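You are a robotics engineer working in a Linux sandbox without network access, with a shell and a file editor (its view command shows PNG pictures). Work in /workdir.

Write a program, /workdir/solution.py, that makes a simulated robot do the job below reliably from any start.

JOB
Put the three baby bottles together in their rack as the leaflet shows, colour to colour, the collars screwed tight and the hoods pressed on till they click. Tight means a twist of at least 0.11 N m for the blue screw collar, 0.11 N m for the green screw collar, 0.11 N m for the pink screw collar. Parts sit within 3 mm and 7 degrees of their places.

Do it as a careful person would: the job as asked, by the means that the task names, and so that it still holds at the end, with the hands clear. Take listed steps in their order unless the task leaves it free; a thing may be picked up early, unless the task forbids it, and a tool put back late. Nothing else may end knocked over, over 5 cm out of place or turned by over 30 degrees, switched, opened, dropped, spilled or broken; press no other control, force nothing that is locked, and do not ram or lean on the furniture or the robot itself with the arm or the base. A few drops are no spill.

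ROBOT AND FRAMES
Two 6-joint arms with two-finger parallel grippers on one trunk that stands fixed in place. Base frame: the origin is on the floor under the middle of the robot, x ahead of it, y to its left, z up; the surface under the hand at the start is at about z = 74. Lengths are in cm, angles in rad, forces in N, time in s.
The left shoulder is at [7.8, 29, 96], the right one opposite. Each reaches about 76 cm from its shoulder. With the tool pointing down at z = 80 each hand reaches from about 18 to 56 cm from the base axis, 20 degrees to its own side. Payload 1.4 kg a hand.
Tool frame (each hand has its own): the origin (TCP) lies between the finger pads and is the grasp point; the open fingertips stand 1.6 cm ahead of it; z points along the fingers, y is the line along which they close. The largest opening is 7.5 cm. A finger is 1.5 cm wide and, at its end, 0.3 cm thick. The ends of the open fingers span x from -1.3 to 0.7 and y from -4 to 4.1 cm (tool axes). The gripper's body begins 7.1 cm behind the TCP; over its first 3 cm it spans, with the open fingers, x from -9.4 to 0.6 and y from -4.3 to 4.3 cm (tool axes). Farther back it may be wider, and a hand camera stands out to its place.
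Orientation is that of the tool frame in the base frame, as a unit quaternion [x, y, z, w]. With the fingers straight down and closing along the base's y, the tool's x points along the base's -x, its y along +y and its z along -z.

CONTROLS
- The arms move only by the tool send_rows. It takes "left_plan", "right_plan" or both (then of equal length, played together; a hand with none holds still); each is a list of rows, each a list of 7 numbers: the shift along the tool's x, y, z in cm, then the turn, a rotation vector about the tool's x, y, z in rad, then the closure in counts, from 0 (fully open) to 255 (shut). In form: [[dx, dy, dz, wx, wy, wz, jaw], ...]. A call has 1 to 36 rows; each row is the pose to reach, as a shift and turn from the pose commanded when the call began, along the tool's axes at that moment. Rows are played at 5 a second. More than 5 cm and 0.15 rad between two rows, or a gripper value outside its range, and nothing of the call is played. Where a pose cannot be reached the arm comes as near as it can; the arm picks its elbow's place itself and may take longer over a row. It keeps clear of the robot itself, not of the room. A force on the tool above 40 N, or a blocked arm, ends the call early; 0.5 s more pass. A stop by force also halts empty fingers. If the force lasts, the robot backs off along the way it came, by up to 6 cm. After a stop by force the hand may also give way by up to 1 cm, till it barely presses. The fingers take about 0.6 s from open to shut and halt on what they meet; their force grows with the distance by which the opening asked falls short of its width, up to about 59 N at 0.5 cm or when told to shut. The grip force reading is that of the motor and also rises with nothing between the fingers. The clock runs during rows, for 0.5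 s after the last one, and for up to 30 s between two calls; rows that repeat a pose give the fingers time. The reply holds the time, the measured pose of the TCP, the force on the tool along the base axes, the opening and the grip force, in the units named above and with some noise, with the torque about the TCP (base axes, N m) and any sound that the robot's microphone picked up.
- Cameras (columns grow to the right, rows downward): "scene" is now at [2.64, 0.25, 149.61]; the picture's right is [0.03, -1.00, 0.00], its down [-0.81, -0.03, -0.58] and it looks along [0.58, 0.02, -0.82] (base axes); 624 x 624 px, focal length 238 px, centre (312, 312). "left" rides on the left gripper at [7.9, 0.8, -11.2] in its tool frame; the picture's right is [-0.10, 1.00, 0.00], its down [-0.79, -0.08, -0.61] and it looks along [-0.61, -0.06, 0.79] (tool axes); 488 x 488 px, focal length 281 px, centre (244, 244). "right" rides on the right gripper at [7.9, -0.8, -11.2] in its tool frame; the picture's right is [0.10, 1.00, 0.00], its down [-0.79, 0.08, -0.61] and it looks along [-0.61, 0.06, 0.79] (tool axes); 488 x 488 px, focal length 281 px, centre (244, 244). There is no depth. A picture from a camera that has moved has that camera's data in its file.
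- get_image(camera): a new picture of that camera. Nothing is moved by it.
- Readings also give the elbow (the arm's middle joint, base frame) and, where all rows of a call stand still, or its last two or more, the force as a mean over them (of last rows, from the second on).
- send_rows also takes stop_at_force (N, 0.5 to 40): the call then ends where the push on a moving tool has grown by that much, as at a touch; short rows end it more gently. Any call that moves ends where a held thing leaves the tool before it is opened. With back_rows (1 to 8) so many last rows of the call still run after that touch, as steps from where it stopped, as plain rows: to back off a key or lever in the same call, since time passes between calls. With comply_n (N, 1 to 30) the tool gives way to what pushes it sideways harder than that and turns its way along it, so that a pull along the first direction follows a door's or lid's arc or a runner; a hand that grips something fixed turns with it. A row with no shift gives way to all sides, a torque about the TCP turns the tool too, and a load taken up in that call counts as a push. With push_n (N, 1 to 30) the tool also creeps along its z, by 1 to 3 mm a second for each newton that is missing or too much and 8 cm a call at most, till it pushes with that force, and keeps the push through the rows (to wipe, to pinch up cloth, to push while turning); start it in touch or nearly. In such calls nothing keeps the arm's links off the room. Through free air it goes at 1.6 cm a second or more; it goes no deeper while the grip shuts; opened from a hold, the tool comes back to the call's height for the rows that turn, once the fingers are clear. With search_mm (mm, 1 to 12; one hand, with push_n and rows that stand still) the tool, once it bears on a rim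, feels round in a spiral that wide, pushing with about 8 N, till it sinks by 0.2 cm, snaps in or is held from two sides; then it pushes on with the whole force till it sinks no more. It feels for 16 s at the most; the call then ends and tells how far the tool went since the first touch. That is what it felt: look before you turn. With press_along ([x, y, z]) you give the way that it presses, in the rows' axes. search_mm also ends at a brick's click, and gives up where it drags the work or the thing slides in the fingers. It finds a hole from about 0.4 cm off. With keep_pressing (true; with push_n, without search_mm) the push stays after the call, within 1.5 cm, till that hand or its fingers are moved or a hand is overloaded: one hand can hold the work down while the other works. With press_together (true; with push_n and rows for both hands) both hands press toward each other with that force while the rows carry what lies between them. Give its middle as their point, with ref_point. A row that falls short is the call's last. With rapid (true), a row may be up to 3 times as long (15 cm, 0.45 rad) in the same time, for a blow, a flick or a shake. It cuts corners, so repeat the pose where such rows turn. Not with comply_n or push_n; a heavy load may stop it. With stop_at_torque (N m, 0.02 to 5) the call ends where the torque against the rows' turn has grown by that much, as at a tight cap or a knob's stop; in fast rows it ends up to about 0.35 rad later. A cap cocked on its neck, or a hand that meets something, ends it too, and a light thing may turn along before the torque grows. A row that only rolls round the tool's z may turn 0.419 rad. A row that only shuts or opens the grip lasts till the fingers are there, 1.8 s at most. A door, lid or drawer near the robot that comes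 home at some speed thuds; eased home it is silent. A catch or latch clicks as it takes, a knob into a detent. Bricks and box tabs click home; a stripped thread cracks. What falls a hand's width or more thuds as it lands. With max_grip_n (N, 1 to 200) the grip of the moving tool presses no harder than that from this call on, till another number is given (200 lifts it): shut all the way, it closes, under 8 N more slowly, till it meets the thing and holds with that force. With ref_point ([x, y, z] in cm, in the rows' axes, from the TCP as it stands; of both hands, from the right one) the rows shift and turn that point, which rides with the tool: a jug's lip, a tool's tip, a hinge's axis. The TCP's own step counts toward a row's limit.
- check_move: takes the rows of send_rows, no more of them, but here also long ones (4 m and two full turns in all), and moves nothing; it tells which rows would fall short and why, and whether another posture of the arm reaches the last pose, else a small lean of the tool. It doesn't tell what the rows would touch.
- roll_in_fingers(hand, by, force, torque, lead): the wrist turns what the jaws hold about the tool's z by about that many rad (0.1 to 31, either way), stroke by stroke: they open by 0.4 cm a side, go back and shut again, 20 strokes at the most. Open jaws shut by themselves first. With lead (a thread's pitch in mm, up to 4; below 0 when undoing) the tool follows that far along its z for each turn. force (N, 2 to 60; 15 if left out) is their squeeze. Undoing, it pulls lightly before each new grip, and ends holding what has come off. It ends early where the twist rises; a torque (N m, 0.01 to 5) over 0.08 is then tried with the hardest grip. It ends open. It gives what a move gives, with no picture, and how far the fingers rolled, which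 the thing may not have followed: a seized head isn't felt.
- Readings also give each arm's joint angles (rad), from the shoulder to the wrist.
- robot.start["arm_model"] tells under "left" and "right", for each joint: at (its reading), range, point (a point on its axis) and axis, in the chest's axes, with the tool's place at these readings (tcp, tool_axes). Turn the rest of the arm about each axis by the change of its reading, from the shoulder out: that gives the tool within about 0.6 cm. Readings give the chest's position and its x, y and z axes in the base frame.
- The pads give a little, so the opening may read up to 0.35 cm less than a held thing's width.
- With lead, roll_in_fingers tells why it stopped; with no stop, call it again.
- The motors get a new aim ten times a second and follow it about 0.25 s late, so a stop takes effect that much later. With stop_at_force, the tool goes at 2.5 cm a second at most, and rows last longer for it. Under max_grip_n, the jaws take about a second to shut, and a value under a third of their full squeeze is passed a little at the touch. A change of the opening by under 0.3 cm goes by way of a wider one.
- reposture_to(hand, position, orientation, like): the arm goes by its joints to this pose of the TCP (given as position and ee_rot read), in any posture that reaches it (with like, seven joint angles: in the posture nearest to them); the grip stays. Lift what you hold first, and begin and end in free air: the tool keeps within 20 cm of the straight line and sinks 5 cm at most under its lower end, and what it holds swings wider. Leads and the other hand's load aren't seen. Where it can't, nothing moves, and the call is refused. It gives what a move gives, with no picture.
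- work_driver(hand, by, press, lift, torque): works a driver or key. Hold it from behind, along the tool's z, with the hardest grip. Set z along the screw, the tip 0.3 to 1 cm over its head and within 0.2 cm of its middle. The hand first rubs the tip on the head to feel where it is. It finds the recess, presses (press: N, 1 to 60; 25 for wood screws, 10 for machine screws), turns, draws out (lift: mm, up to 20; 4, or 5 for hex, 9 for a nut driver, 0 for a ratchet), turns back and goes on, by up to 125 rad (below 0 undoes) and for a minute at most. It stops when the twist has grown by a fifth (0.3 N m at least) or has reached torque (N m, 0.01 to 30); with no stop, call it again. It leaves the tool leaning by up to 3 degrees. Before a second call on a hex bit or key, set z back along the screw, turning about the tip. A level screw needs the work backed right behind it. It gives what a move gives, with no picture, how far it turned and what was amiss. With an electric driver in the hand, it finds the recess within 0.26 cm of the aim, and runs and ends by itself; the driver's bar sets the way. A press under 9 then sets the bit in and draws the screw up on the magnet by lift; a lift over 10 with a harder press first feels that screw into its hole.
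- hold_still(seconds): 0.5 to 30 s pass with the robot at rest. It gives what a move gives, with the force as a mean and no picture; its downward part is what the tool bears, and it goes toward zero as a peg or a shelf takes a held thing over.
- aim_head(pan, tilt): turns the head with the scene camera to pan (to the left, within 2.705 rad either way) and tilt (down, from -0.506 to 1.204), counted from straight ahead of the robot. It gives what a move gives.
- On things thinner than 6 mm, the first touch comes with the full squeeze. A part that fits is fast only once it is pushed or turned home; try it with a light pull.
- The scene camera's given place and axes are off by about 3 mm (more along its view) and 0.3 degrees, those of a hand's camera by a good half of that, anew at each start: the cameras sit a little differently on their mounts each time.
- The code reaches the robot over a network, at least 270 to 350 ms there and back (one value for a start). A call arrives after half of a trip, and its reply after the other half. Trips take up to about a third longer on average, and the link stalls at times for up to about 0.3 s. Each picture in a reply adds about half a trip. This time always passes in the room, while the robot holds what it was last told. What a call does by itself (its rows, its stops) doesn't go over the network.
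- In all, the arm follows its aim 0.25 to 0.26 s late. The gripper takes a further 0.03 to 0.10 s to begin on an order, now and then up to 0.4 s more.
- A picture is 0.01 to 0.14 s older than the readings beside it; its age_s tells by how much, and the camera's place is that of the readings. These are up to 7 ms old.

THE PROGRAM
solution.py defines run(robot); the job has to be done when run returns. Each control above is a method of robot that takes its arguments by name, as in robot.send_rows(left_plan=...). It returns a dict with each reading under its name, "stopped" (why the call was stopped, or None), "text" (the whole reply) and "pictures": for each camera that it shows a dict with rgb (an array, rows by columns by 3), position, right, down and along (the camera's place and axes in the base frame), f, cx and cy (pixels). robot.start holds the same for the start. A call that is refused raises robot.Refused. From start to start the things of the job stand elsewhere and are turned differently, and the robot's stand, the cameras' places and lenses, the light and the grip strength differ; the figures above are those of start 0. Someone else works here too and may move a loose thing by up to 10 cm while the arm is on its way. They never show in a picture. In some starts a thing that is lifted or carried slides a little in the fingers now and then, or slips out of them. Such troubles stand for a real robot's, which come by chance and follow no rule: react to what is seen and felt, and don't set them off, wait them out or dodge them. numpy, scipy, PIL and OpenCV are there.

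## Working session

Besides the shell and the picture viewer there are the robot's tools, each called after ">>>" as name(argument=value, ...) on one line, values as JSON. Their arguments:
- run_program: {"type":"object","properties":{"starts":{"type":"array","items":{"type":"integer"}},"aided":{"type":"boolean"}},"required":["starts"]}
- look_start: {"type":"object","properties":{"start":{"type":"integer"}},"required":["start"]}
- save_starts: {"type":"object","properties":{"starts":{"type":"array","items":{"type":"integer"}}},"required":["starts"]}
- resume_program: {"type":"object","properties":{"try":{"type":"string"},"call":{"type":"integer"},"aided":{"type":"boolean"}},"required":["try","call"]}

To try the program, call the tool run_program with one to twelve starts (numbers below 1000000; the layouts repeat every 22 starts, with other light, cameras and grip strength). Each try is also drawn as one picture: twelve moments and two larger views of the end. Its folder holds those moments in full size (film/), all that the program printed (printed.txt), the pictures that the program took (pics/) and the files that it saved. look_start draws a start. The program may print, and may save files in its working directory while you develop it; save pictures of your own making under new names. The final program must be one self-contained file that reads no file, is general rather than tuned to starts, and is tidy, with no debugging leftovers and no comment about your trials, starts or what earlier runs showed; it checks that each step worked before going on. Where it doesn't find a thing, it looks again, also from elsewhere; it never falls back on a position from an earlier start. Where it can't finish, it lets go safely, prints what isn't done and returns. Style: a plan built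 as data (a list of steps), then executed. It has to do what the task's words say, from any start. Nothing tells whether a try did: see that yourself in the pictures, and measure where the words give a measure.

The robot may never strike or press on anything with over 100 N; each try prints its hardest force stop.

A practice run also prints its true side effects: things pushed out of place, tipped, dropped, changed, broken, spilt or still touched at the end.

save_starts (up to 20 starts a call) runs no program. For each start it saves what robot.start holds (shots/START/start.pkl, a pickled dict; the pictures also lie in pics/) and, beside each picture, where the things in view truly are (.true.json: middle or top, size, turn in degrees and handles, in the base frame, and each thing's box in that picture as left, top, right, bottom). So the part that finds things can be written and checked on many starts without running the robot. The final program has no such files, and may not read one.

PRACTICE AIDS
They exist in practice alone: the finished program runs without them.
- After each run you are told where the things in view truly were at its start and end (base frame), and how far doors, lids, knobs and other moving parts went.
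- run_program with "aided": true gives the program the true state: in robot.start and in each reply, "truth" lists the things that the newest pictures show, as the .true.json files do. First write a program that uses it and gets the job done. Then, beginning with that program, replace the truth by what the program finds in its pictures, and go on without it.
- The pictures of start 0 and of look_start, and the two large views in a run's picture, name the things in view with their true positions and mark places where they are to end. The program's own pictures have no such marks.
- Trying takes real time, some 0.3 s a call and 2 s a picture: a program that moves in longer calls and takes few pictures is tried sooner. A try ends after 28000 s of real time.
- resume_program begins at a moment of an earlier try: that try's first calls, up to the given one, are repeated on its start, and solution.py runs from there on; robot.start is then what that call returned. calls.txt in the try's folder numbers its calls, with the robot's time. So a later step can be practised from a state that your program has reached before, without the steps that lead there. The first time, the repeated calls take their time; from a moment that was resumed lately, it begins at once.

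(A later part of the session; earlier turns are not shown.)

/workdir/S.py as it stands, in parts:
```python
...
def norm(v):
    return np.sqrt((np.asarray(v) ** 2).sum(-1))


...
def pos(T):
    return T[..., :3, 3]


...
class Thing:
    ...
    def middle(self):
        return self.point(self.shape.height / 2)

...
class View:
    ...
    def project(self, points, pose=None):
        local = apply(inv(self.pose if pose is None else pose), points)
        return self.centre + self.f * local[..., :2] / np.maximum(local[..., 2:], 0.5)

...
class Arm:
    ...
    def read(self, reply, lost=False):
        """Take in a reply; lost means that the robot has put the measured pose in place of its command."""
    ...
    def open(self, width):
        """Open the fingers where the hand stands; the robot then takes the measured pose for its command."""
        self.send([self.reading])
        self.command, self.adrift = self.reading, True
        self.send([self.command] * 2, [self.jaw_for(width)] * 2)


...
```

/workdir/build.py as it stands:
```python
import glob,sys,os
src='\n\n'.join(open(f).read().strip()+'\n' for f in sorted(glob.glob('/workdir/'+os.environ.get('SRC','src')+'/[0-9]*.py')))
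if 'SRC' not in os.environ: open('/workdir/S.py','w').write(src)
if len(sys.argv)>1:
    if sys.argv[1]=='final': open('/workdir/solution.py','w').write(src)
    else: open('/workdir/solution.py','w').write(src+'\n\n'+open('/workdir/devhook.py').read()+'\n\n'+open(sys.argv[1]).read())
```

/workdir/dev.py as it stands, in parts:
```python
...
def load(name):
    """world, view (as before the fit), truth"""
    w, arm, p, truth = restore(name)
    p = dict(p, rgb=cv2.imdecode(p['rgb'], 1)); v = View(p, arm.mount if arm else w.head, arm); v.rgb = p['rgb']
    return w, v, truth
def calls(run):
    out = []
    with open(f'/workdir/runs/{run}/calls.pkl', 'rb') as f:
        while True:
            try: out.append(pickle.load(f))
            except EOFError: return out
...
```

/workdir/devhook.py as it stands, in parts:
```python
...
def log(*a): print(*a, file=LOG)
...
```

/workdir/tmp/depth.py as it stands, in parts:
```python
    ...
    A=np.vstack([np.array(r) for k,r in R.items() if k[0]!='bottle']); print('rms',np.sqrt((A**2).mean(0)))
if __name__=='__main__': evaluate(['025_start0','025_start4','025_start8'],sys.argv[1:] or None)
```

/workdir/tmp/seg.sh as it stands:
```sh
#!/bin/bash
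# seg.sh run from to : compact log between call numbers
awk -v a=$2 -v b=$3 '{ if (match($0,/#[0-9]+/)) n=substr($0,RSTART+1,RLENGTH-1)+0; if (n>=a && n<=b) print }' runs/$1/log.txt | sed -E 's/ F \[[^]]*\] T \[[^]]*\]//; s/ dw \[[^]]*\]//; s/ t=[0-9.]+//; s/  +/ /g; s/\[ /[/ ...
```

```bash
cd /workdir; cat runs/033_start33/log.txt | cut -c1-150 | head -60
```

```text
  #1 t=2.8 l 9r at [ 57.53  30.01 100.32] miss [ 0.76  0.01 -0.03] dq [  3  22 -33  -8   8   3] F [-9.8  0.7 -5.6] T [ 0.08 -0.08 -0.04] w 7.52
0.72 sh 2 1 [ 22  15 -10] [ 12  15 -10] [ 11  17 -11] [ 11  17 -11]
0.72 sh 2 -1 [-37  11 -15] [-32  10 -14] [-32  10 -14] [-32  10 -14]
0.72 sh 2 1 [ 34 -12   1] [ 15 -11   0] [ 15 -11   0] [ 15 -11   0]
0.72 sh 2 -1 [-36   3  -7] [-28   3  -7] [-28   3  -7] [-28   3  -7]
0.72 sh 6 1 [ 30 -10   0] [ 29 -10   0] [ 29 -10   0] [ 29 -10   0]
0.72 sh 6 -1 [-35   6 -10] [-24   2  -5] [-23   1  -4] [-23   1  -5]
0.72 sh 6 1 [ 33 -18   7] [ 33 -18   7] [ 32 -20   7] [ 31 -18   7]
0.72 sh 6 -1 [-35  -3   0] [-32  -3   0] [-32  -3   0] [-32  -3   0]
0.72 el 2 1 [7 1 2] [7 1 2] [7 1 2] [7 1 2]
0.72 el 2 -1 [12 -5  2] [12 -4  3] [12 -4  3] [12 -4  3]
0.72 el 2 1 [ 3 -1 -4] [ 3 -1 -4] [ 3 -1 -4] [ 3 -1 -4]
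0.72 el 2 -1 [  9 -38   9] [ 10 -26   9] [ 10 -26   9] [ 10 -26   9]
0.72 el 6 1 [  1 -20  11] [  1 -20  10] [  1 -20  11] [  2 -21  11]
0.72 el 6 -1 [  7 -22   5] [  7 -22   5] [  7 -22   5] [  7 -22   5]
0.72 el 6 1 [  2 -23   7] [  2 -23   7] [  2 -23   7] [  2 -23   7]
0.72 el 6 -1 [  8 -29   8] [  8 -29   8] [  8 -28   8] [  8 -27   7]
0.72 null 2 1 [-12   3 -13] [-12   2  -9] [-12   2  -9] [-12   1  -8]
0.72 null 2 -1 [ 27 -15  18] [ 25 -15  11] [ 25 -14  11] [ 25 -14  11]
0.72 null 2 1 [-11  29 -24] [-10  27 -21] [-10  27 -21] [-10  27 -21]
0.72 null 2 -1 [ 24 -19  14] [ 23 -19  14] [ 23 -18  14] [ 23 -18  14]
0.72 null 6 1 [-14   8 -12] [-14   8 -11] [-14   8 -10] [-14   8 -10]
0.72 null 6 -1 [ 22 -29  19] [ 22 -29  18] [ 21 -27  17] [ 21 -27  17]
0.72 null 6 1 [-14   8 -11] [-14   8 -11] [-14   8 -11] [-14   7 -11]
0.72 null 6 -1 [ 23 -34  18] [ 23 -20  13] [ 23 -19  13] [ 23 -19  13]
  #98 t=119.6 l 4r at [ 48.36  30.04 102.03] miss [-0.65  0.04  0.05] dq [ 0 -7  5 22 -2  4] F [ 6.9 -1.1  3.7] T [-0.11  0.08  0.02] w 7.52
1.1 sh 2 1 [18  5 -4] [17  5 -3] [17  4 -3] [17  3 -3]
1.1 sh 2 -1 [-28  10  -8] [-27   9  -8] [-26   8  -7] [-26   8  -7]
1.1 sh 2 1 [ 8  1 -2] [ 8  1 -2] [ 8  1 -2] [ 8  1 -2]
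1.1 sh 2 -1 [-31  10  -7] [-22   9  -7] [-21   8  -6] [-21   8  -6]
1.1 sh 6 1 [ 24 -11   4] [ 23 -11   4] [ 23 -11   4] [ 23 -11   4]
1.1 sh 6 -1 [-19  -4  -1] [-19  -4  -1] [-19  -4  -1] [-19  -4  -1]
1.1 sh 6 1 [ 17 -11   4] [ 17 -11   4] [ 17 -11   4] [ 17 -11   4]
1.1 sh 6 -1 [-22  -4  -1] [-22  -4  -1] [-22  -5  -1] [-21  -5  -1]
1.1 el 2 1 [16  3  1] [17  0  1] [17  0  1] [16  0  1]
1.1 el 2 -1 [ 17 -29   2] [ 17 -29   3] [ 17 -29   3] [ 17 -28   3]
1.1 el 2 1 [16 10  3] [16 10  2] [16 10  2] [16  9  2]
1.1 el 2 -1 [ 16 -15   3] [ 17 -15   3] [ 16 -13   2] [ 16 -13   2]
1.1 el 6 1 [14 13  1] [15 12  2] [14 12  2] [14 12  2]
1.1 el 6 -1 [ 15 -31   3] [ 15 -29   3] [ 15 -29   3] [ 15 -29   3]
1.1 el 6 1 [13  3  1] [13  2  1] [13  2  1] [13  2  1]
1.1 el 6 -1 [ 15 -22   3] [ 14 -20   2] [ 14 -20   2] [ 14 -20   3]
1.1 null 2 1 [ -1  10 -13] [ -1  10 -12] [ -1  10 -12] [ -1   9 -11]
1.1 null 2 -1 [ 25 -20  16] [ 22 -21  14] [ 22 -20  14] [ 21 -19  14]
1.1 null 2 1 [ -9  12 -14] [-9  9 -9] [-9  9 -9] [-9  9 -9]
1.1 null 2 -1 [ 21 -23  19] [ 22 -22  15] [ 22 -22  15] [ 21 -21  14]
1.1 null 6 1 [ -9  11 -10] [-10  11  -9] [-9 10 -9] [-9  9 -9]
1.1 null 6 -1 [ 21 -31  20] [ 21 -26  16] [ 21 -26  16] [ 21 -25  16]
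1.1 null 6 1 [-10   7 -10] [-9  5 -8] [-9  5 -8] [-9  4 -8]
1.1 null 6 -1 [ 22 -31  20] [ 21 -30  17] [ 21 -29  18] [ 21 -29  18]
```

```bash
cd /workdir/tmp; cat > c2.py <<'EOF'
from dev import *
import warnings; warnings.simplefilter('ignore')
rows=[]
for run in sorted(glob.glob('/workdir/runs/030_*')):
    C=calls(os.path.basename(run))
    for c in C:
        if np.any(c['load']): continue
        d=c['q']-c['q0']; w=c['path'][-1]-c['q0']
        if len(c['path'])==2 and abs(w).max()<0.1 and c['held']!='None' and (abs(np.delete(w,1))>0.0008).any():
            rows.append((int(run[-2:]),c['n'],c['q'][2],*(1e3*d),*(1e3*w),*(1e3*np.where(w>0,c['sag'][1],c['sag'][0]))))
R=np.array(rows); D,W,X=R[:,3:9],R[:,9:15],R[:,15:21]
for lo,hi in ((0,.85),(.85,1.1),(1.1,1.3),(1.3,3)):
    m=(R[:,2]>=lo)&(R[:,2]<hi); print('q2',lo,hi,m.sum())
    for j in range(6):
        out=[]
        for a,b in ((0,.8),(.8,6),(6,14),(14,100)):
            k=m&(abs(W[:,j])>=a)&(abs(W[:,j])<b); s=np.sign(W[k,j]) if a else 1; e=(D[k,j]-W[k,j])*s
            e0=(D[k,j]-W[k,j]-X[k,j])*s
            out.append(f'n{k.sum():3d} {e.mean():5.1f}±{e.std():4.1f}'+(f' (nolearn {e0.mean():5.1f}±{e0.std():4.1f})' if a else ''))
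        print('  j',j,' | '.join(out))
EOF
python3 c2.py 2>&1 | head -40
```

```text
q2 0 0.85 79
  j 0 n 79  -0.0± 0.2 | n  0   nan± nan (nolearn   nan± nan) | n  0   nan± nan (nolearn   nan± nan) | n  0   nan± nan (nolearn   nan± nan)
  j 1 n 20  -0.3± 4.3 | n 15   7.2± 8.0 (nolearn   3.4± 9.1) | n 25   1.6±11.2 (nolearn  -1.8±10.3) | n 19   5.5±13.5 (nolearn   0.2±14.3)
  j 2 n  6  -2.8± 4.1 | n 16   8.3±13.6 (nolearn   5.6±11.7) | n 24  15.7±22.1 (nolearn   9.8±18.5) | n 33  -0.0±19.4 (nolearn  -4.0±17.8)
  j 3 n 74   0.3± 7.6 | n  0   nan± nan (nolearn   nan± nan) | n  1  18.1± 0.0 (nolearn  16.4± 0.0) | n  4  -2.5±11.3 (nolearn   1.7± 9.4)
  j 4 n 78   0.1± 0.8 | n  0   nan± nan (nolearn   nan± nan) | n  1  -2.8± 0.0 (nolearn  -2.9± 0.0) | n  0   nan± nan (nolearn   nan± nan)
  j 5 n 30  -0.2± 1.1 | n 32   1.3± 2.8 (nolearn   3.0± 2.5) | n 15  -0.8± 2.7 (nolearn   1.2± 2.9) | n  2  -3.0± 1.4 (nolearn   0.8± 2.5)
q2 0.85 1.1 251
  j 0 n231  -0.0± 0.2 | n 11  -1.1± 1.5 (nolearn  -5.0± 5.0) | n  7  -3.1± 2.9 (nolearn  -7.6± 6.3) | n  2  -3.8± 3.5 (nolearn -10.9± 2.8)
  j 1 n107  -0.8± 2.3 | n 54   1.2± 5.4 (nolearn  -1.1± 5.4) | n 76  -2.9± 7.9 (nolearn -11.4±14.8) | n 14  -6.0± 7.1 (nolearn -12.6±13.3)
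  j 2 n 78  -1.0± 2.9 | n 53   3.5± 8.2 (nolearn   1.1± 6.7) | n 68   1.5± 8.7 (nolearn  -1.1± 8.4) | n 52   0.8± 9.4 (nolearn  -0.3± 9.6)
  j 3 n193  -0.1± 2.2 | n 26   1.2± 5.2 (nolearn  -0.8± 7.8) | n 21  -2.2± 5.9 (nolearn  -5.3± 9.2) | n 11  -1.1± 7.7 (nolearn  -7.3± 7.8)
  j 4 n191   0.0± 1.1 | n  7  -0.6± 3.2 (nolearn  -1.9± 3.0) | n  8  -1.0± 4.8 (nolearn  -2.2± 4.5) | n 45 -47.7±15.3 (nolearn -65.4±18.4)
  j 5 n 89  -0.0± 1.0 | n 97   0.5± 2.9 (nolearn   1.2± 3.3) | n 47  -0.5± 3.4 (nolearn  -0.6± 3.5) | n 18  -1.5± 2.5 (nolearn  -0.5± 3.2)
q2 1.1 1.3 454
  j 0 n358   0.0± 0.2 | n 54  -1.1± 2.4 (nolearn  -8.2± 9.6) | n 41   0.4± 4.5 (nolearn  -2.9± 6.6) | n  1  -4.9± 0.0 (nolearn -12.9± 0.0)
  j 1 n176  -0.4± 1.9 | n139   1.6± 5.0 (nolearn  -0.3± 4.9) | n126  -0.2± 6.4 (nolearn  -4.4±10.6) | n 13  -0.9± 5.8 (nolearn  -3.0± 8.1)
  j 2 n173  -0.3± 1.8 | n 93   3.1± 7.7 (nolearn   1.5± 7.0) | n141   2.2± 8.5 (nolearn  -0.3± 8.7) | n 47   0.4± 8.1 (nolearn  -1.6± 7.6)
  j 3 n411  -0.2± 2.0 | n 19   1.3± 3.6 (nolearn  -3.1± 4.1) | n 19  -0.6± 4.3 (nolearn  -1.2± 5.9) | n  5   2.6± 5.6 (nolearn  -2.8± 3.5)
  j 4 n348  -0.0± 1.0 | n 27   0.3± 3.0 (nolearn  -4.2± 2.1) | n 29  -1.7± 3.0 (nolearn  -4.6± 3.3) | n 50 -57.3±15.2 (nolearn -76.0±19.4)
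  j 5 n151   0.2± 1.7 | n129   0.8± 2.8 (nolearn  -0.2± 3.4) | n106   0.3± 3.3 (nolearn  -1.6± 3.0) | n 68  -1.6± 3.2 (nolearn  -3.7± 3.3)
q2 1.3 3 113
  j 0 n109   0.0± 0.2 | n  4  -0.0± 1.3 (nolearn  -1.7± 1.5) | n  0   nan± nan (nolearn   nan± nan) | n  0   nan± nan (nolearn   nan± nan)
  j 1 n 52  -0.1± 1.3 | n 27   0.3± 3.2 (nolearn  -2.8± 5.1) | n 24  -0.7± 3.4 (nolearn  -2.6± 4.5) | n 10  -2.5± 4.4 (nolearn  -4.4± 4.2)
  j 2 n 70  -0.2± 1.0 | n  7   5.2± 3.5 (nolearn   3.1± 1.4) | n 17  -0.9± 7.4 (nolearn  -2.6± 6.2) | n 19   2.6± 4.8 (nolearn   1.7± 4.1)
  j 3 n 44  -0.7± 1.7 | n 26   1.1± 3.3 (nolearn  -4.2± 4.1) | n 29  -0.7± 5.3 (nolearn  -6.3± 5.4) | n 14  -1.3± 3.7 (nolearn  -5.3± 5.3)
  j 4 n101  -0.1± 1.2 | n  1  -3.1± 0.0 (nolearn  -8.0± 0.0) | n 10  -2.3± 3.9 (nolearn  -4.6± 4.1) | n  1 -10.5± 0.0 (nolearn -10.3± 0.0)
  j 5 n 30   0.1± 1.4 | n 43   0.2± 2.3 (nolearn  -0.0± 2.9) | n 34  -1.1± 3.5 (nolearn  -1.3± 3.6) | n  6  -0.0± 2.3 (nolearn  -0.7± 2.9)
```

```bash
cd /workdir/tmp; cat >> c2.py <<'EOF'
k=(abs(W[:,4])>14)&(abs(D[:,4]-W[:,4])>25)
from itertools import groupby
for s,g in groupby(R[k][:,:2].astype(int).tolist(),key=lambda r:r[0]): print(s,[r[1] for r in g])
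EOF
python3 c2.py 2>&1 | tail -4 | cut -c1-600; cd ..; bash tmp/seg.sh 030_start28 36 75 190 | head -70
```

```text
  j 3 n 44  -0.7± 1.7 | n 26   1.1± 3.3 (nolearn  -4.2± 4.1) | n 29  -0.7± 5.3 (nolearn  -6.3± 5.4) | n 14  -1.3± 3.7 (nolearn  -5.3± 5.3)
  j 4 n101  -0.1± 1.2 | n  1  -3.1± 0.0 (nolearn  -8.0± 0.0) | n 10  -2.3± 3.9 (nolearn  -4.6± 4.1) | n  1 -10.5± 0.0 (nolearn -10.3± 0.0)
  j 5 n 30   0.1± 1.4 | n 43   0.2± 2.3 (nolearn  -0.0± 2.9) | n 34  -1.1± 3.5 (nolearn  -1.3± 3.6) | n  6  -0.0± 2.3 (nolearn  -0.7± 2.9)
25 [166, 167, 168, 169, 170, 172, 173, 174, 175, 176, 183, 184, 185, 186, 188, 189, 190, 191, 192, 199, 200, 201, 202, 204, 205, 206, 207, 208, 215, 216, 217, 218, 220, 221, 222, 223, 224, 231, 232, 233, 234, 236, 237, 238, 239, 240, 247, 248, 249, 250, 252, 253, 254, 255, 256, 263, 264, 265, 266, 268, 269, 270, 271, 272, 279, 280, 281, 282, 284, 285, 286, 287, 288, 296, 297, 298, 300, 301, 302, 303, 304, 312, 313, 314, 316, 317, 318, 319, 320]
 #36 closed 4.92 41.8
 #37 l 5r at [29.24 -0.68 84.8] miss [0.06 -0.07 0.01] dq [0 3 -5 2 1 2] w 4.92
 second guess blue bottle 0.74 -> kept
 #38 LOOK q=0.80 n=685 l dp [0.1 -0.07 0.03] blue bottle:[-0.02 0.01 -0.02]/0d s0.74n268 ERR [0.19 -0.26 -0.02] t0/0
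SET_IN blue bottle [29.29 -0.66 82.98] t0 left lean -0 w5.02 d0 final True fall 0.00 rest [41.43 6.76 74.8] t0
 #39 l 6r at [41.5 7.07 86.2] miss [-0.04 0.37 -0.37] dq [5 6 7 0 -4 -1] w 4.92
 second guess blue bottle 0.75 -> kept
 #40 LOOK q=0.84 n=894 l dp [0.11 0.13 -0.2] blue bottle:[0. -0.01 -0.01]/0d s0.75n266 tube:[0.22 -0.26 -0.]/0d s0.31n16 ERR [0.3 -0.34 -0.21] t1/1
 #41 l 4r at [41.61 6.85 84.3] miss [0.04 0.18 -0.16] dq [3 -1 9 -7 -3 1] w 4.92
 second guess blue bottle 0.77 -> kept
 #42 LOOK q=0.88 n=838 l dp [-0.13 -0.02 0.] blue bottle:[0.01 0. -0.01]/0d s0.77n266 ERR [0.36 -0.3 -0.14] t0/0
 #43 l 2r at [41.54 6.72 84.25] miss [-0.33 0.23 -0.2] dq [0 -2 14 1 -2 1] w 4.92
 #44 l 2r at [41.98 6.4 84.36] miss [0.13 -0.04 -0.09] dq [1 8 -10 3 0 3] w 4.92
 #45 l 2r at [41.87 6.44 84.29] miss [-0. -0.01 -0.14] dq [0 4 -1 -1 0 3] w 4.92
 second guess blue bottle 0.78 -> kept
 #46 LOOK q=0.68 n=868 l dp [0.07 -0.08 0.09] blue bottle:[0.01 -0. -0.]/0d s0.78n267 ERR [0.33 -0.29 -0.36] t0/1
 #47 l 2r at [42.03 6.35 84.66] miss [0.14 -0.1 0.22] dq [0 -3 -5 0 0 -3] w 4.92
 #48 l 2r at [41.9 6.46 84.29] miss [0.02 -0. -0.15] dq [0 6 -4 1 0 3] w 4.92
 DIP [0.59 1.17 1.74] offset [0.34 -0.21 2.74]
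 #49 l 2r at [41.71 6.59 83.67] miss [-0.05 0.04 -0.03] dq [0 0 2 0 0 1] w 4.92
 #50 l 2r at [41.6 6.66 83.17] miss [0.04 -0.03 0.09] dq [0 -1 -2 1 0 0] w 4.92
 #51 l 2r at [41.7 6.6 82.99] miss [0.27 -0.17 0.44] dq [0 -11 -1 -6 0 2] w 4.92
 dipped [-0.01 0.02 1.45]
 second guess blue bottle 0.76 -> kept
 #52 LOOK q=0.89 n=821 l dp [-0.05 0.02 -0.11] blue bottle:[0.01 0.01 -0.01]/0d s0.76n264 ERR [0.3 -0.28 -0.15] t1/1
 sits False blue bottle [0.03 -0. 1.35] t1.5 1.3
 #53 l 2r at [42.17 6.26 84.82] miss [0.12 -0.12 0.35] dq [0 -12 5 -7 1 -2] w 4.91
 #54 l 2r at [41.85 6.44 84.59] miss [0.07 -0.03 0.09] dq [0 -1 -2 0 0 1] w 4.91
 DIP [0.89 1.46 2.04] offset [0.36 -0.25 3.04]
 #55 l 2r at [41.55 6.66 83.41] miss [-0.09 0.09 -0.29] dq [0 9 -3 4 -2 -1] w 4.91
 #56 l 2r at [41.46 6.7 83.11] miss [-0.03 0.02 -0.1] dq [0 3 -1 1 0 0] w 4.91
 #57 l 2r at [41.55 6.65 83.01] miss [0.21 -0.13 0.33] dq [0 -9 1 -7 0 0] w 4.91
 dipped [-0.13 0.1 1.47]
 second guess blue bottle 0.78 -> kept
 #58 LOOK q=0.89 n=813 l dp [-0.03 0.01 -0.02] blue bottle:[0.01 0.01 -0.01]/0d s0.78n263 ERR [0.28 -0.35 -0.14] t1/1
 sits False blue bottle [-0.09 0.04 1.46] t1.4 1.3
 #59 l 2r at [41.93 6.4 84.43] miss [0.05 -0.03 0.01] dq [0 -3 4 -6 0 0] w 4.91
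 #60 l 2r at [41.72 6.48 84.51] miss [0.01 -0.06 0.05] dq [0 -1 0 -1 2 -2] w 4.91
 DIP [0.82 1.4 1.97] offset [0.19 -0.18 2.97]
 #61 l 2r at [41.54 6.62 83.62] miss [0.02 0.02 -0.07] dq [0 4 -4 2 -2 -1] w 4.91
 #62 l 2r at [41.42 6.71 83.17] miss [-0.02 0.02 -0.03] dq [0 1 0 0 0 0] w 4.91
 #63 l 2r at [41.47 6.66 83.07] miss [0.2 -0.14 0.44] dq [0 -12 1 -5 1 0] w 4.91
 dipped [-0.24 0.13 1.54]
 #64 LOOK q=0.90 n=798 l dp [-0.02 0.01 -0.] blue bottle:[0.01 0. -0.]/0d s0.79n261 ERR [0.29 -0.33 -0.16] t2/1
 sits False blue bottle [-0.18 0.06 1.54] t1.5 1.3
 #65 l 2r at [41.99 6.33 84.65] miss [0.21 -0.12 0.23] dq [0 -6 -1 -6 0 0] w 4.91
 #66 l 2r at [41.95 6.38 84.32] miss [-0.07 0.04 -0.09] dq [0 4 -3 5 0 0] w 4.91
 DIP [0.63 1.21 1.78] offset [0.44 -0.27 2.78]
 #67 l 2r at [41.77 6.51 83.7] miss [-0.03 0.03 0.01] dq [0 -1 2 0 0 1] w 4.91
 #68 l 2r at [41.66 6.58 83.3] miss [0.05 -0.04 0.22] dq [0 -5 0 0 0 0] w 4.91
 #69 l 2r at [41.57 6.6 82.91] miss [0.12 -0.11 0.4] dq [0 -9 -2 0 2 0] w 4.91
 dipped [-0.15 0.07 1.38]
 second guess blue bottle 0.77 -> kept
 #70 LOOK q=0.89 n=821 l dp [0. 0.02 0.01] blue bottle:[0.01 0.01 -0.01]/0d s0.77n267 ERR [0.32 -0.28 -0.1] t2/1
 sits False blue bottle [-0.05 0.01 1.4] t1.5 1.3
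 #71 l 2r at [41.84 6.45 83.81] miss [-0.11 0.07 -0.61] dq [0 15 0 -2 0 0] w 4.91
 #72 l 2r at [41.62 6.56 83.96] miss [0.02 -0.03 -0.44] dq [0 12 -3 -4 0 -2] w 4.91
 #73 l 2r at [41.64 6.54 84.13] miss [0.05 -0.04 -0.27] dq [0 11 -8 2 0 -1] w 4.91
 #74 l 2r at [41.71 6.52 84.55] miss [0.12 -0.07 0.14] dq [0 -2 -3 -2 -1 -1] w 4.91
 #75 LOOK q=0.88 n=879 l dp [0.05 -0.03 0.11] blue bottle:[0. -0.01 -0.01]/0d s0.79n266 ERR [0.28 -0.36 -0.15] t1/1
```

```bash
cd /workdir; bash tmp/seg.sh 030_start28 76 99 190 | grep -E "dipped|sits|ENTER|STEP|LOOK"; echo; grep -E "^(STEP|PICK|SET_|TROUBLE)|#(15[5-9]|16[0-9]|17[0-9]) " runs/030_start25/log.txt | sed -n 1,200p | awk '/#155/{f=1} f' | head -40 | sed -E 's/  +/ /g' | cut -c1-220
```

```text
 dipped [-0.2 0.18 1.72]
 #84 LOOK q=0.90 n=788 l dp [-0.06 -0.01 -0.11] blue bottle:[0.01 0. -0.]/0d s0.78n267 ERR [0.27 -0.3 -0.08] t1/1
 sits False blue bottle [-0.21 0.09 1.62] t1.4 1.3
 #91 LOOK q=0.88 n=873 l dp [-0. 0. 0.] blue bottle:[0. -0.01 -0.01]/0d s0.81n264 ERR [0.3 -0.32 -0.13] t1/1
 dipped [-0.09 0.07 1.04]
 #95 LOOK q=0.87 n=815 l dp [0.01 0.01 -0.08] blue bottle:[-0. -0. -0.01]/0d s0.78n249 ERR [0.31 -0.31 -0.12] t2/1
 sits True blue bottle [0.03 -0.01 0.98] t1.6 1.3
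 ENTER blue bottle True

 #155 LOOK q=0.82 n=574 l dp [0.05 0.02 0.07] dw [-0.1 -0.1 -0. ] tube:[-0.02 -0.03 -0.01]/0d s0.98n165 ERR [-0.4 0.2 0. ] t78/78
 #156 t=270.6 l 5r at [34.51 28.68 76.89] miss [ 0.04 -0.08 0.06] dq [ 2 -1 -6 8 8 5] F [-6.1 -1.1 3.9] T [0.07 0.06 0.09] w 2.65
 #157 closed 0.67 42.0
 #158 t=274.4 l 5r at [34.65 28.69 80.92] miss [ 0.1 -0.02 0.07] dq [ 0 -2 0 -3 0 0] F [-0.4 0.4 -5.2] T [-0.04 -0.1 -0.01] w 0.67
 #159 LOOK q=0.70 n=471 l dp [-0.08 -0. -0.1 ] dw [-0.1 0.1 -0.1] tube:[ 0.05 -0.01 0.04]/1d s0.95n146 ERR [-0.44 0.1 0.07] t78/78
SET_IN tube [34.66 28.8 80.07] t78 left lean -48 w0.77 d1.5 final True fall 1.40 rest [45.82 -7.4 76.78] t0
 #160 t=282.7 l 31r at [ 39.58 -10. 91.85] miss [-0.05 -0.05 -0.2 ] dq [ 0 13 -19 17 5 0] F [ 4.2 -14.3 -0.1] T [-0.02 0.17 0.08] w 0.67
 #161 LOOK q=0.92 n=907 l dp [ 0.09 -0.17 -0.05] dw [ 0.5 -0.5 -0.3] tube:[ 0.02 -0.01 0.01]/0d s0.97n145 ERR [-0.4 -0.13 0.26] t1/1
 #162 t=286.0 l 7r at [45.12 -7.59 90.97] miss [-0.04 0.07 -0.17] dq [ 1 6 -9 14 4 0] F [ 3.3 -10.4 -0.9] T [ 0.07 -0.08 0.07] w 0.67
 #163 LOOK q=0.90 n=800 l dp [-0. -0.08 0.09] dw [ 0. 0.1 -0.2] tube:[ 0.02 -0. 0.01]/0d s0.97n145 ERR [-0.33 -0.09 0.16] t1/1
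 #164 t=289.2 l 6r at [45.44 -7.43 86.43] miss [0.29 0.24 1.29] dq [ 0 -12 -2 8 -43 -5] F [-1.7 -0.7 5.7] T [ 0.06 0.21 -0.05] w 0.67
 #165 LOOK q=0.91 n=856 l dp [0.01 0.02 0.06] dw [ 0.2 -0.3 -0.1] tube:[ 0.01 -0. 0.01]/0d s0.97n145 ERR [-0.38 -0.11 0.22] t3/2
 #166 t=291.3 l 2r at [45.7 -7.82 86.65] miss [0.39 0.13 1.49] dq [ 0 -13 -1 -3 -52 1] F [-5.7 9.6 5.4] T [0.04 0.02 0.08] w 0.67
 #167 t=292.5 l 2r at [45.62 -7.77 86.55] miss [0.3 0.19 1.39] dq [ -1 -10 -6 12 -50 3] F [-4.7 10.9 7.1] T [-0.07 0.05 -0.02] w 0.67
 #168 t=293.7 l 2r at [45.65 -7.8 86.58] miss [0.33 0.2 1.43] dq [ 0 -12 -5 8 -48 -1] F [-3.4 6. 7.9] T [ 0.13 0.15 -0.04] w 0.67
 #169 t=294.9 l 2r at [45.71 -7.89 86.58] miss [0.42 0.07 1.41] dq [ 0 -7 -12 4 -51 -4] F [-3.2 5.6 6.9] T [0.05 0.08 0.01] w 0.67
 #170 t=296.2 l 2r at [45.73 -7.89 86.61] miss [0.44 0.09 1.39] dq [ 0 -3 -18 10 -54 -2] F [ 1.9 -9.4 4.1] T [0.05 0.16 0.04] w 0.67
 #171 LOOK q=0.90 n=828 l dp [-0.04 0.04 0. ] dw [0.1 0.1 0.1] tube:[ 0.01 -0. 0.01]/0d s0.96n145 ERR [-0.32 -0.06 0.15] t3/3
 #172 t=298.1 l 2r at [45.67 -7.7 86.59] miss [0.39 0.28 1.37] dq [ 0 -11 5 -6 -62 2] F [ 1.6 -7.5 5.1] T [0.05 0.15 0.09] w 0.67
 #173 t=299.3 l 2r at [45.7 -7.78 86.58] miss [0.41 0.18 1.42] dq [ 0 -7 -7 3 -59 0] F [-6. 10.1 7.4] T [-0.05 0.08 0. ] w 0.67
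 #174 t=300.6 l 2r at [45.68 -7.68 86.58] miss [0.41 0.3 1.37] dq [ 0 -4 -7 7 -66 -1] F [ 1.1 -4.9 5.1] T [0.06 0.05 0.08] w 0.67
 #175 t=301.9 l 2r at [45.62 -7.74 86.58] miss [0.34 0.23 1.42] dq [ -1 -10 1 -1 -62 1] F [-3.7 3.9 7.6] T [0.08 0.04 0.02] w 0.67
 #176 t=303.1 l 2r at [45.6 -7.76 86.57] miss [0.37 0.23 1.41] dq [ 0 -11 0 0 -58 2] F [-3.1 5.6 8.1] T [0.1 0.13 0.01] w 0.67
 #177 t=304.5 l 2r at [45.61 -7.59 86.57] miss [ 0.28 -0.32 2.72] dq [ -9 -24 -8 -2 -82 -7] F [-6.4 7.1 9.8] T [ 0.05 0.22 -0.04] w 0.67
 #178 t=305.7 l 2r at [45.73 -7.48 86.73] miss [ 0.29 -0.2 1.95] dq [ -3 -19 -5 -9 -55 -5] F [-4. 6.9 9. ] T [-0.06 0.18 -0.01] w 0.67
 #179 t=306.9 l 2r at [45.81 -7.44 86.85] miss [ 0.23 -0.21 1.6 ] dq [ -2 -14 -5 -12 -47 -5] F [-3.4 4.4 7.2] T [-0.04 0.16 0. ] w 0.67
TROUBLE seat tube green the tube does not go into its seat
STEP free_hands #327 t=483.2 cpu=52
SET_DOWN tube [46.48 -6.81 96.31] t17 left lean -47 w0.77 d1.5 final False fall 0.05 rest [55.14 32.21 75.23] t79
STEP seat tube green #335 t=501.7 cpu=54
PICK tube [50.77 32.21 76.12] t79 left lean -60 w4.02 d0 final True fall 1.50 rest [45.82 -7.4 76.78] t0
SET_IN tube [50.14 32.38 80.02] t78 left lean -60 w3.74 d0 final True fall 1.50 rest [45.82 -7.4 76.78] t0
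STEP seat tube pink #364 t=545.3 cpu=58
PICK tube [36.68 15.08 76.13] t78 left lean 84 w4.02 d0 final True fall 0.90 rest [ 45.83 -16.6 76.79] t0
SET_IN tube [36.88 14.55 79.69] t76 left lean 82 w3.41 d0 final True fall 1.40 rest [ 45.83 -16.6 76.79] t0
STEP seat insert blue #389 t=586.0 cpu=62
PICK insert [37.48 43.77 74.86] t0 left lean 18 w2.22 d0 final True fall 0.00 rest [45.99 2.04 84.87] t0
TROUBLE seat insert blue the insert is not where it was
STEP free_hands #392 t=594.5 cpu=64
STEP seat insert blue #393 t=598.6 cpu=64
```

```bash
cd /workdir; bash tmp/seg.sh 030_start23 755 900 190 | grep -E "dipped|sits|ENTER|STEP|SET_|PICK|TROUBLE|closed|!!" | head -60; grep -B22 -A12 "fingers missed" runs/030_start31/log.txt | sed -E 's/ F \[[^]]*\] T \[[^]]*\]//; s/ dw \[[^]]*\]//; s/  +/ /g' | cut -c1-200
```

```text
STEP seat hood green #757 cpu=109
PICK green hood [61.71 -52.36 77.29] t1 right lean 30 w4.93 d0 final True fall 0.00 rest [51.22 -12.21 85.36] t0
 #766 closed 4.74 40.8
SET_IN green hood [61.61 -52.37 81.16] t1 right lean 30 w4.84 d0 final True fall 0.00 rest [51.22 -12.21 85.36] t0
 dipped [-0.12 -0.03 0.31]
 sits True green hood [-0.09 -0.03 0.29] t1.5 0.42
 ENTER green hood True
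 sits False green hood [0.05 -0.05 0.23] t10.1
PICK green hood [51.26 -12.26 87.99] t10 right lean 18 w4.93 d0 final True fall 0.00 rest [51.22 -12.21 85.36] t0
 #793 closed 4.7 40.4
SET_IN green hood [51.23 -12.48 92.13] t10 right lean 17 w4.80 d0 final True fall 0.00 rest [51.22 -12.21 85.36] t0
 dipped [0.29 0.07 1.08]
 sits False green hood [0.23 0.1 1.06] t0.3 0.42
 dipped [0.23 0.08 0.45]
 sits False green hood [0.24 0.09 0.42] t0.5 0.42
 dipped [-0.11 -0.03 1.12]
 sits False green hood [-0.13 -0.02 1.11] t0.9 0.42
 dipped [0.19 0.08 0.42]
 sits False green hood [0.24 0.11 0.44] t1.3 0.42
 dipped [-0.19 -0.1 1.11]
 sits False green hood [-0.19 0. 1.13] t1.3 0.42
 dipped [0.23 0.08 0.45]
 sits False green hood [0.25 0.09 0.44] t0.8 0.42
 dipped [0.66 0.31 1.07]
 sits False green hood [0.65 0.33 1.1] t0.8 0.42
 dipped [0.34 0.17 0.52]
 sits False green hood [0.4 0.21 0.49] t1.9 0.42
 dipped [0.13 -0.09 0.49]
 sits False green hood [0.2 -0.02 0.49] t2.5 0.42
 dipped [0.01 0.05 1.17]
 sits False green hood [0.01 0.09 1.16] t1.9 0.42
 ENTER green hood False
SET_IN green hood [51.83 -11.95 95.39] t23 right lean 40 w4.80 d0 final True fall 0.00 rest [51.22 -12.22 85.36] t0
 #295 t=496.0 r 2r at [ 51.48 -26.35 88.57] miss [-0.03 -0. -0.18] dq [0 4 0 1 0 1] w 2.15
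 #296 t=497.2 r 2r at [ 51.41 -26.35 88.17] miss [-0. 0. -0.01] dq [0 0 0 0 0 0] w 2.15
 #297 t=498.4 r 2r at [ 51.35 -26.36 87.87] miss [ 0.05 -0. 0.26] dq [ 0 -7 1 -1 0 0] w 2.15
 dipped [-0.13 -0.01 0.13]
 #298 LOOK q=0.84 n=1054 r dp [0.02 0.02 0.03] insert:[-0. -0.01 0. ]/0d s0.96n50 ERR [ 0.14 -0.01 0.08] t2/3
 sits True insert [-0.09 0.01 0.15] t1.8 0.45
 ENTER insert True
 #301 t=503.3 r 3r at [ 51.49 -26.33 90.1 ] miss [ 0.14 -0. 0.31] dq [ 0 -10 4 -7 1 0] w 4.11
 #302 LOOK q=0.88 n=1111 r dp [ 0.01 0. -0.02] insert:[-0. -0.03 0. ]/0d s0.95n43 ERR [ 0.22 -0.05 -0.06] t0/0
 sits True insert [-0.01 -0.03 0. ] t0.1
STEP seat teat blue #302 t=503.3 cpu=62
PICK teat [ 60.77 -26.1 76.36] t0 right lean 18 w3.14 d0 final True fall 0.00 rest [51.67 -7.77 84.75] t0
 #304 t=508.9 r 10r at [ 59.36 -26.78 81.46] miss [-0.43 -0.09 -0.59] dq [-1 5 12 1 3 5] w 4.95
 #305 LOOK q=0.78 n=612 r dp [ 0.1 0.08 -0.05] teat:[-0.02 -0.05 -0. ]/0d s0.93n118 ERR [ 0.25 -0.05 0.05] t0/0
 seek teat r2 -> 0.75 [ 60.75 -26.15 76.35] t0
 #306 t=512.3 r 6r at [ 60.59 -26.55 77.62] miss [ 0.21 -0.18 -0.03] dq [ -2 7 -12 1 3 -4] w 4.95
 #307 LOOK q=0.74 n=558 r dp [-0.01 0.07 -0.05] teat:[0.01 0.05 0. ]/0d s0.91n147 ERR [0.25 0.01 0.05] t0/0
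 #308 t=515.0 r 5r at [ 60.34 -26.29 76.36] miss [-0.2 -0.07 -0.1 ] dq [ 0 -6 16 -7 3 4] w 4.95
 #309 t=516.3 r 2r at [ 61.05 -26.17 77.07] miss [0.52 0.07 0.6 ] dq [ 0 -1 -19 3 0 3] w 4.95
 #310 t=517.5 r 2r at [ 60.12 -26.24 75.97] miss [-0.4 -0.02 -0.51] dq [ 0 3 13 -2 0 3] w 4.95
 #311 closed 3.8 41.9
 #314 t=524.0 r 7r at [ 59.71 -26.52 81.96] miss [-0.06 0.15 -0.09] dq [ 3 8 -13 11 1 1] w 4.9
TROUBLE seat teat blue the fingers missed the teat
attempt:1965 < seat:1722 < pick:1758
STEP free_hands #314 t=524.0 cpu=63
 #315 t=526.2 r 6r at [ 59.78 -26.51 86.85] miss [ 0.07 0.01 -0.11] dq [ 0 3 -2 -3 -2 1] w 4.9
STEP seat teat blue #315 t=526.2 cpu=63
PICK teat [ 60.75 -26.09 76.35] t0 right lean 18 w3.14 d0 final True fall 0.00 rest [51.67 -7.77 84.75] t0
 #317 t=529.7 r 3r at [ 59.63 -26.71 81.94] miss [-0.13 -0.05 -0.12] dq [ 0 7 -9 11 1 1] w 4.9
 #318 LOOK q=0.78 n=597 r dp [0.02 0.04 0. ] teat:[ 0.18 0. -0. ]/0d s0.94n114 ERR [ 0.23 -0.09 0.05] t0/0
 seek teat r2 -> 0.76 [ 60.93 -26.09 76.35] t0
 #319 t=533.5 r 7r at [ 60.53 -26.41 77.7 ] miss [-0.02 -0.11 0.05] dq [-1 1 -4 5 3 3] w 4.9
 #320 LOOK q=0.76 n=557 r dp [ 0.02 0.03 -0.03] teat:[0.01 0.06 0. ]/0d s0.92n146 ERR [ 0.24 -0.03 0.06] t0/0
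 #321 t=536.2 r 5r at [ 60.68 -26.27 76.35] miss [-0.05 -0.11 -0.12] dq [-1 -2 9 -7 2 -2] w 4.9
 #322 t=537.4 r 2r at [ 61.25 -26.14 76.98] miss [0.5 0.05 0.53] dq [ 0 -2 -16 0 0 -3] w 4.9
```

```bash
cd /workdir; python3 build.py; cd tmp; cat > c4.py <<'EOF'
from dev import *
import re
def crops(run):
    out=[]; L=open(f'/workdir/runs/{run}/log.txt').read().split('\n'); on=0
    for l in L:
        if l.startswith('PICK insert'): on=3
        elif l.startswith(('PICK','STEP')): on=0
        m=re.match(r'\s+#(\d+) LOOK',l)
        if on and m:
            on-=1; out.append((run,int(m[1]),2-on,re.findall(r't\d+/(\d+)',l)))
    return out
if __name__=='__main__':
    ims=[]
    for run,n,k,t in crops('030_start33')[:15]+crops('030_start23')[:6]:
        w,v,T=load(f'/workdir/runs/{run}/snap/{n:04d}.pkl')
        th=min([x for x in w.things if x.kind=='insert'],key=lambda x:norm(x.middle()-pos(v.tool)))
        c=v.project(th.middle()[None])[0].astype(int)
        im=cv2.resize(cv2.getRectSubPix(v.rgb[...,::-1].copy(),(70,70),tuple(map(float,c))),None,fx=3,fy=3,interpolation=cv2.INTER_CUBIC)
        cv2.putText(im,f'{n} {t}',(2,12),0,.45,(0,0,255)); ims.append(im)
    cv2.imwrite('m.png',np.vstack([np.hstack(ims[k::3]) for k in range(3)]))
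EOF
python3 c4.py
```

```text
(no output)
```

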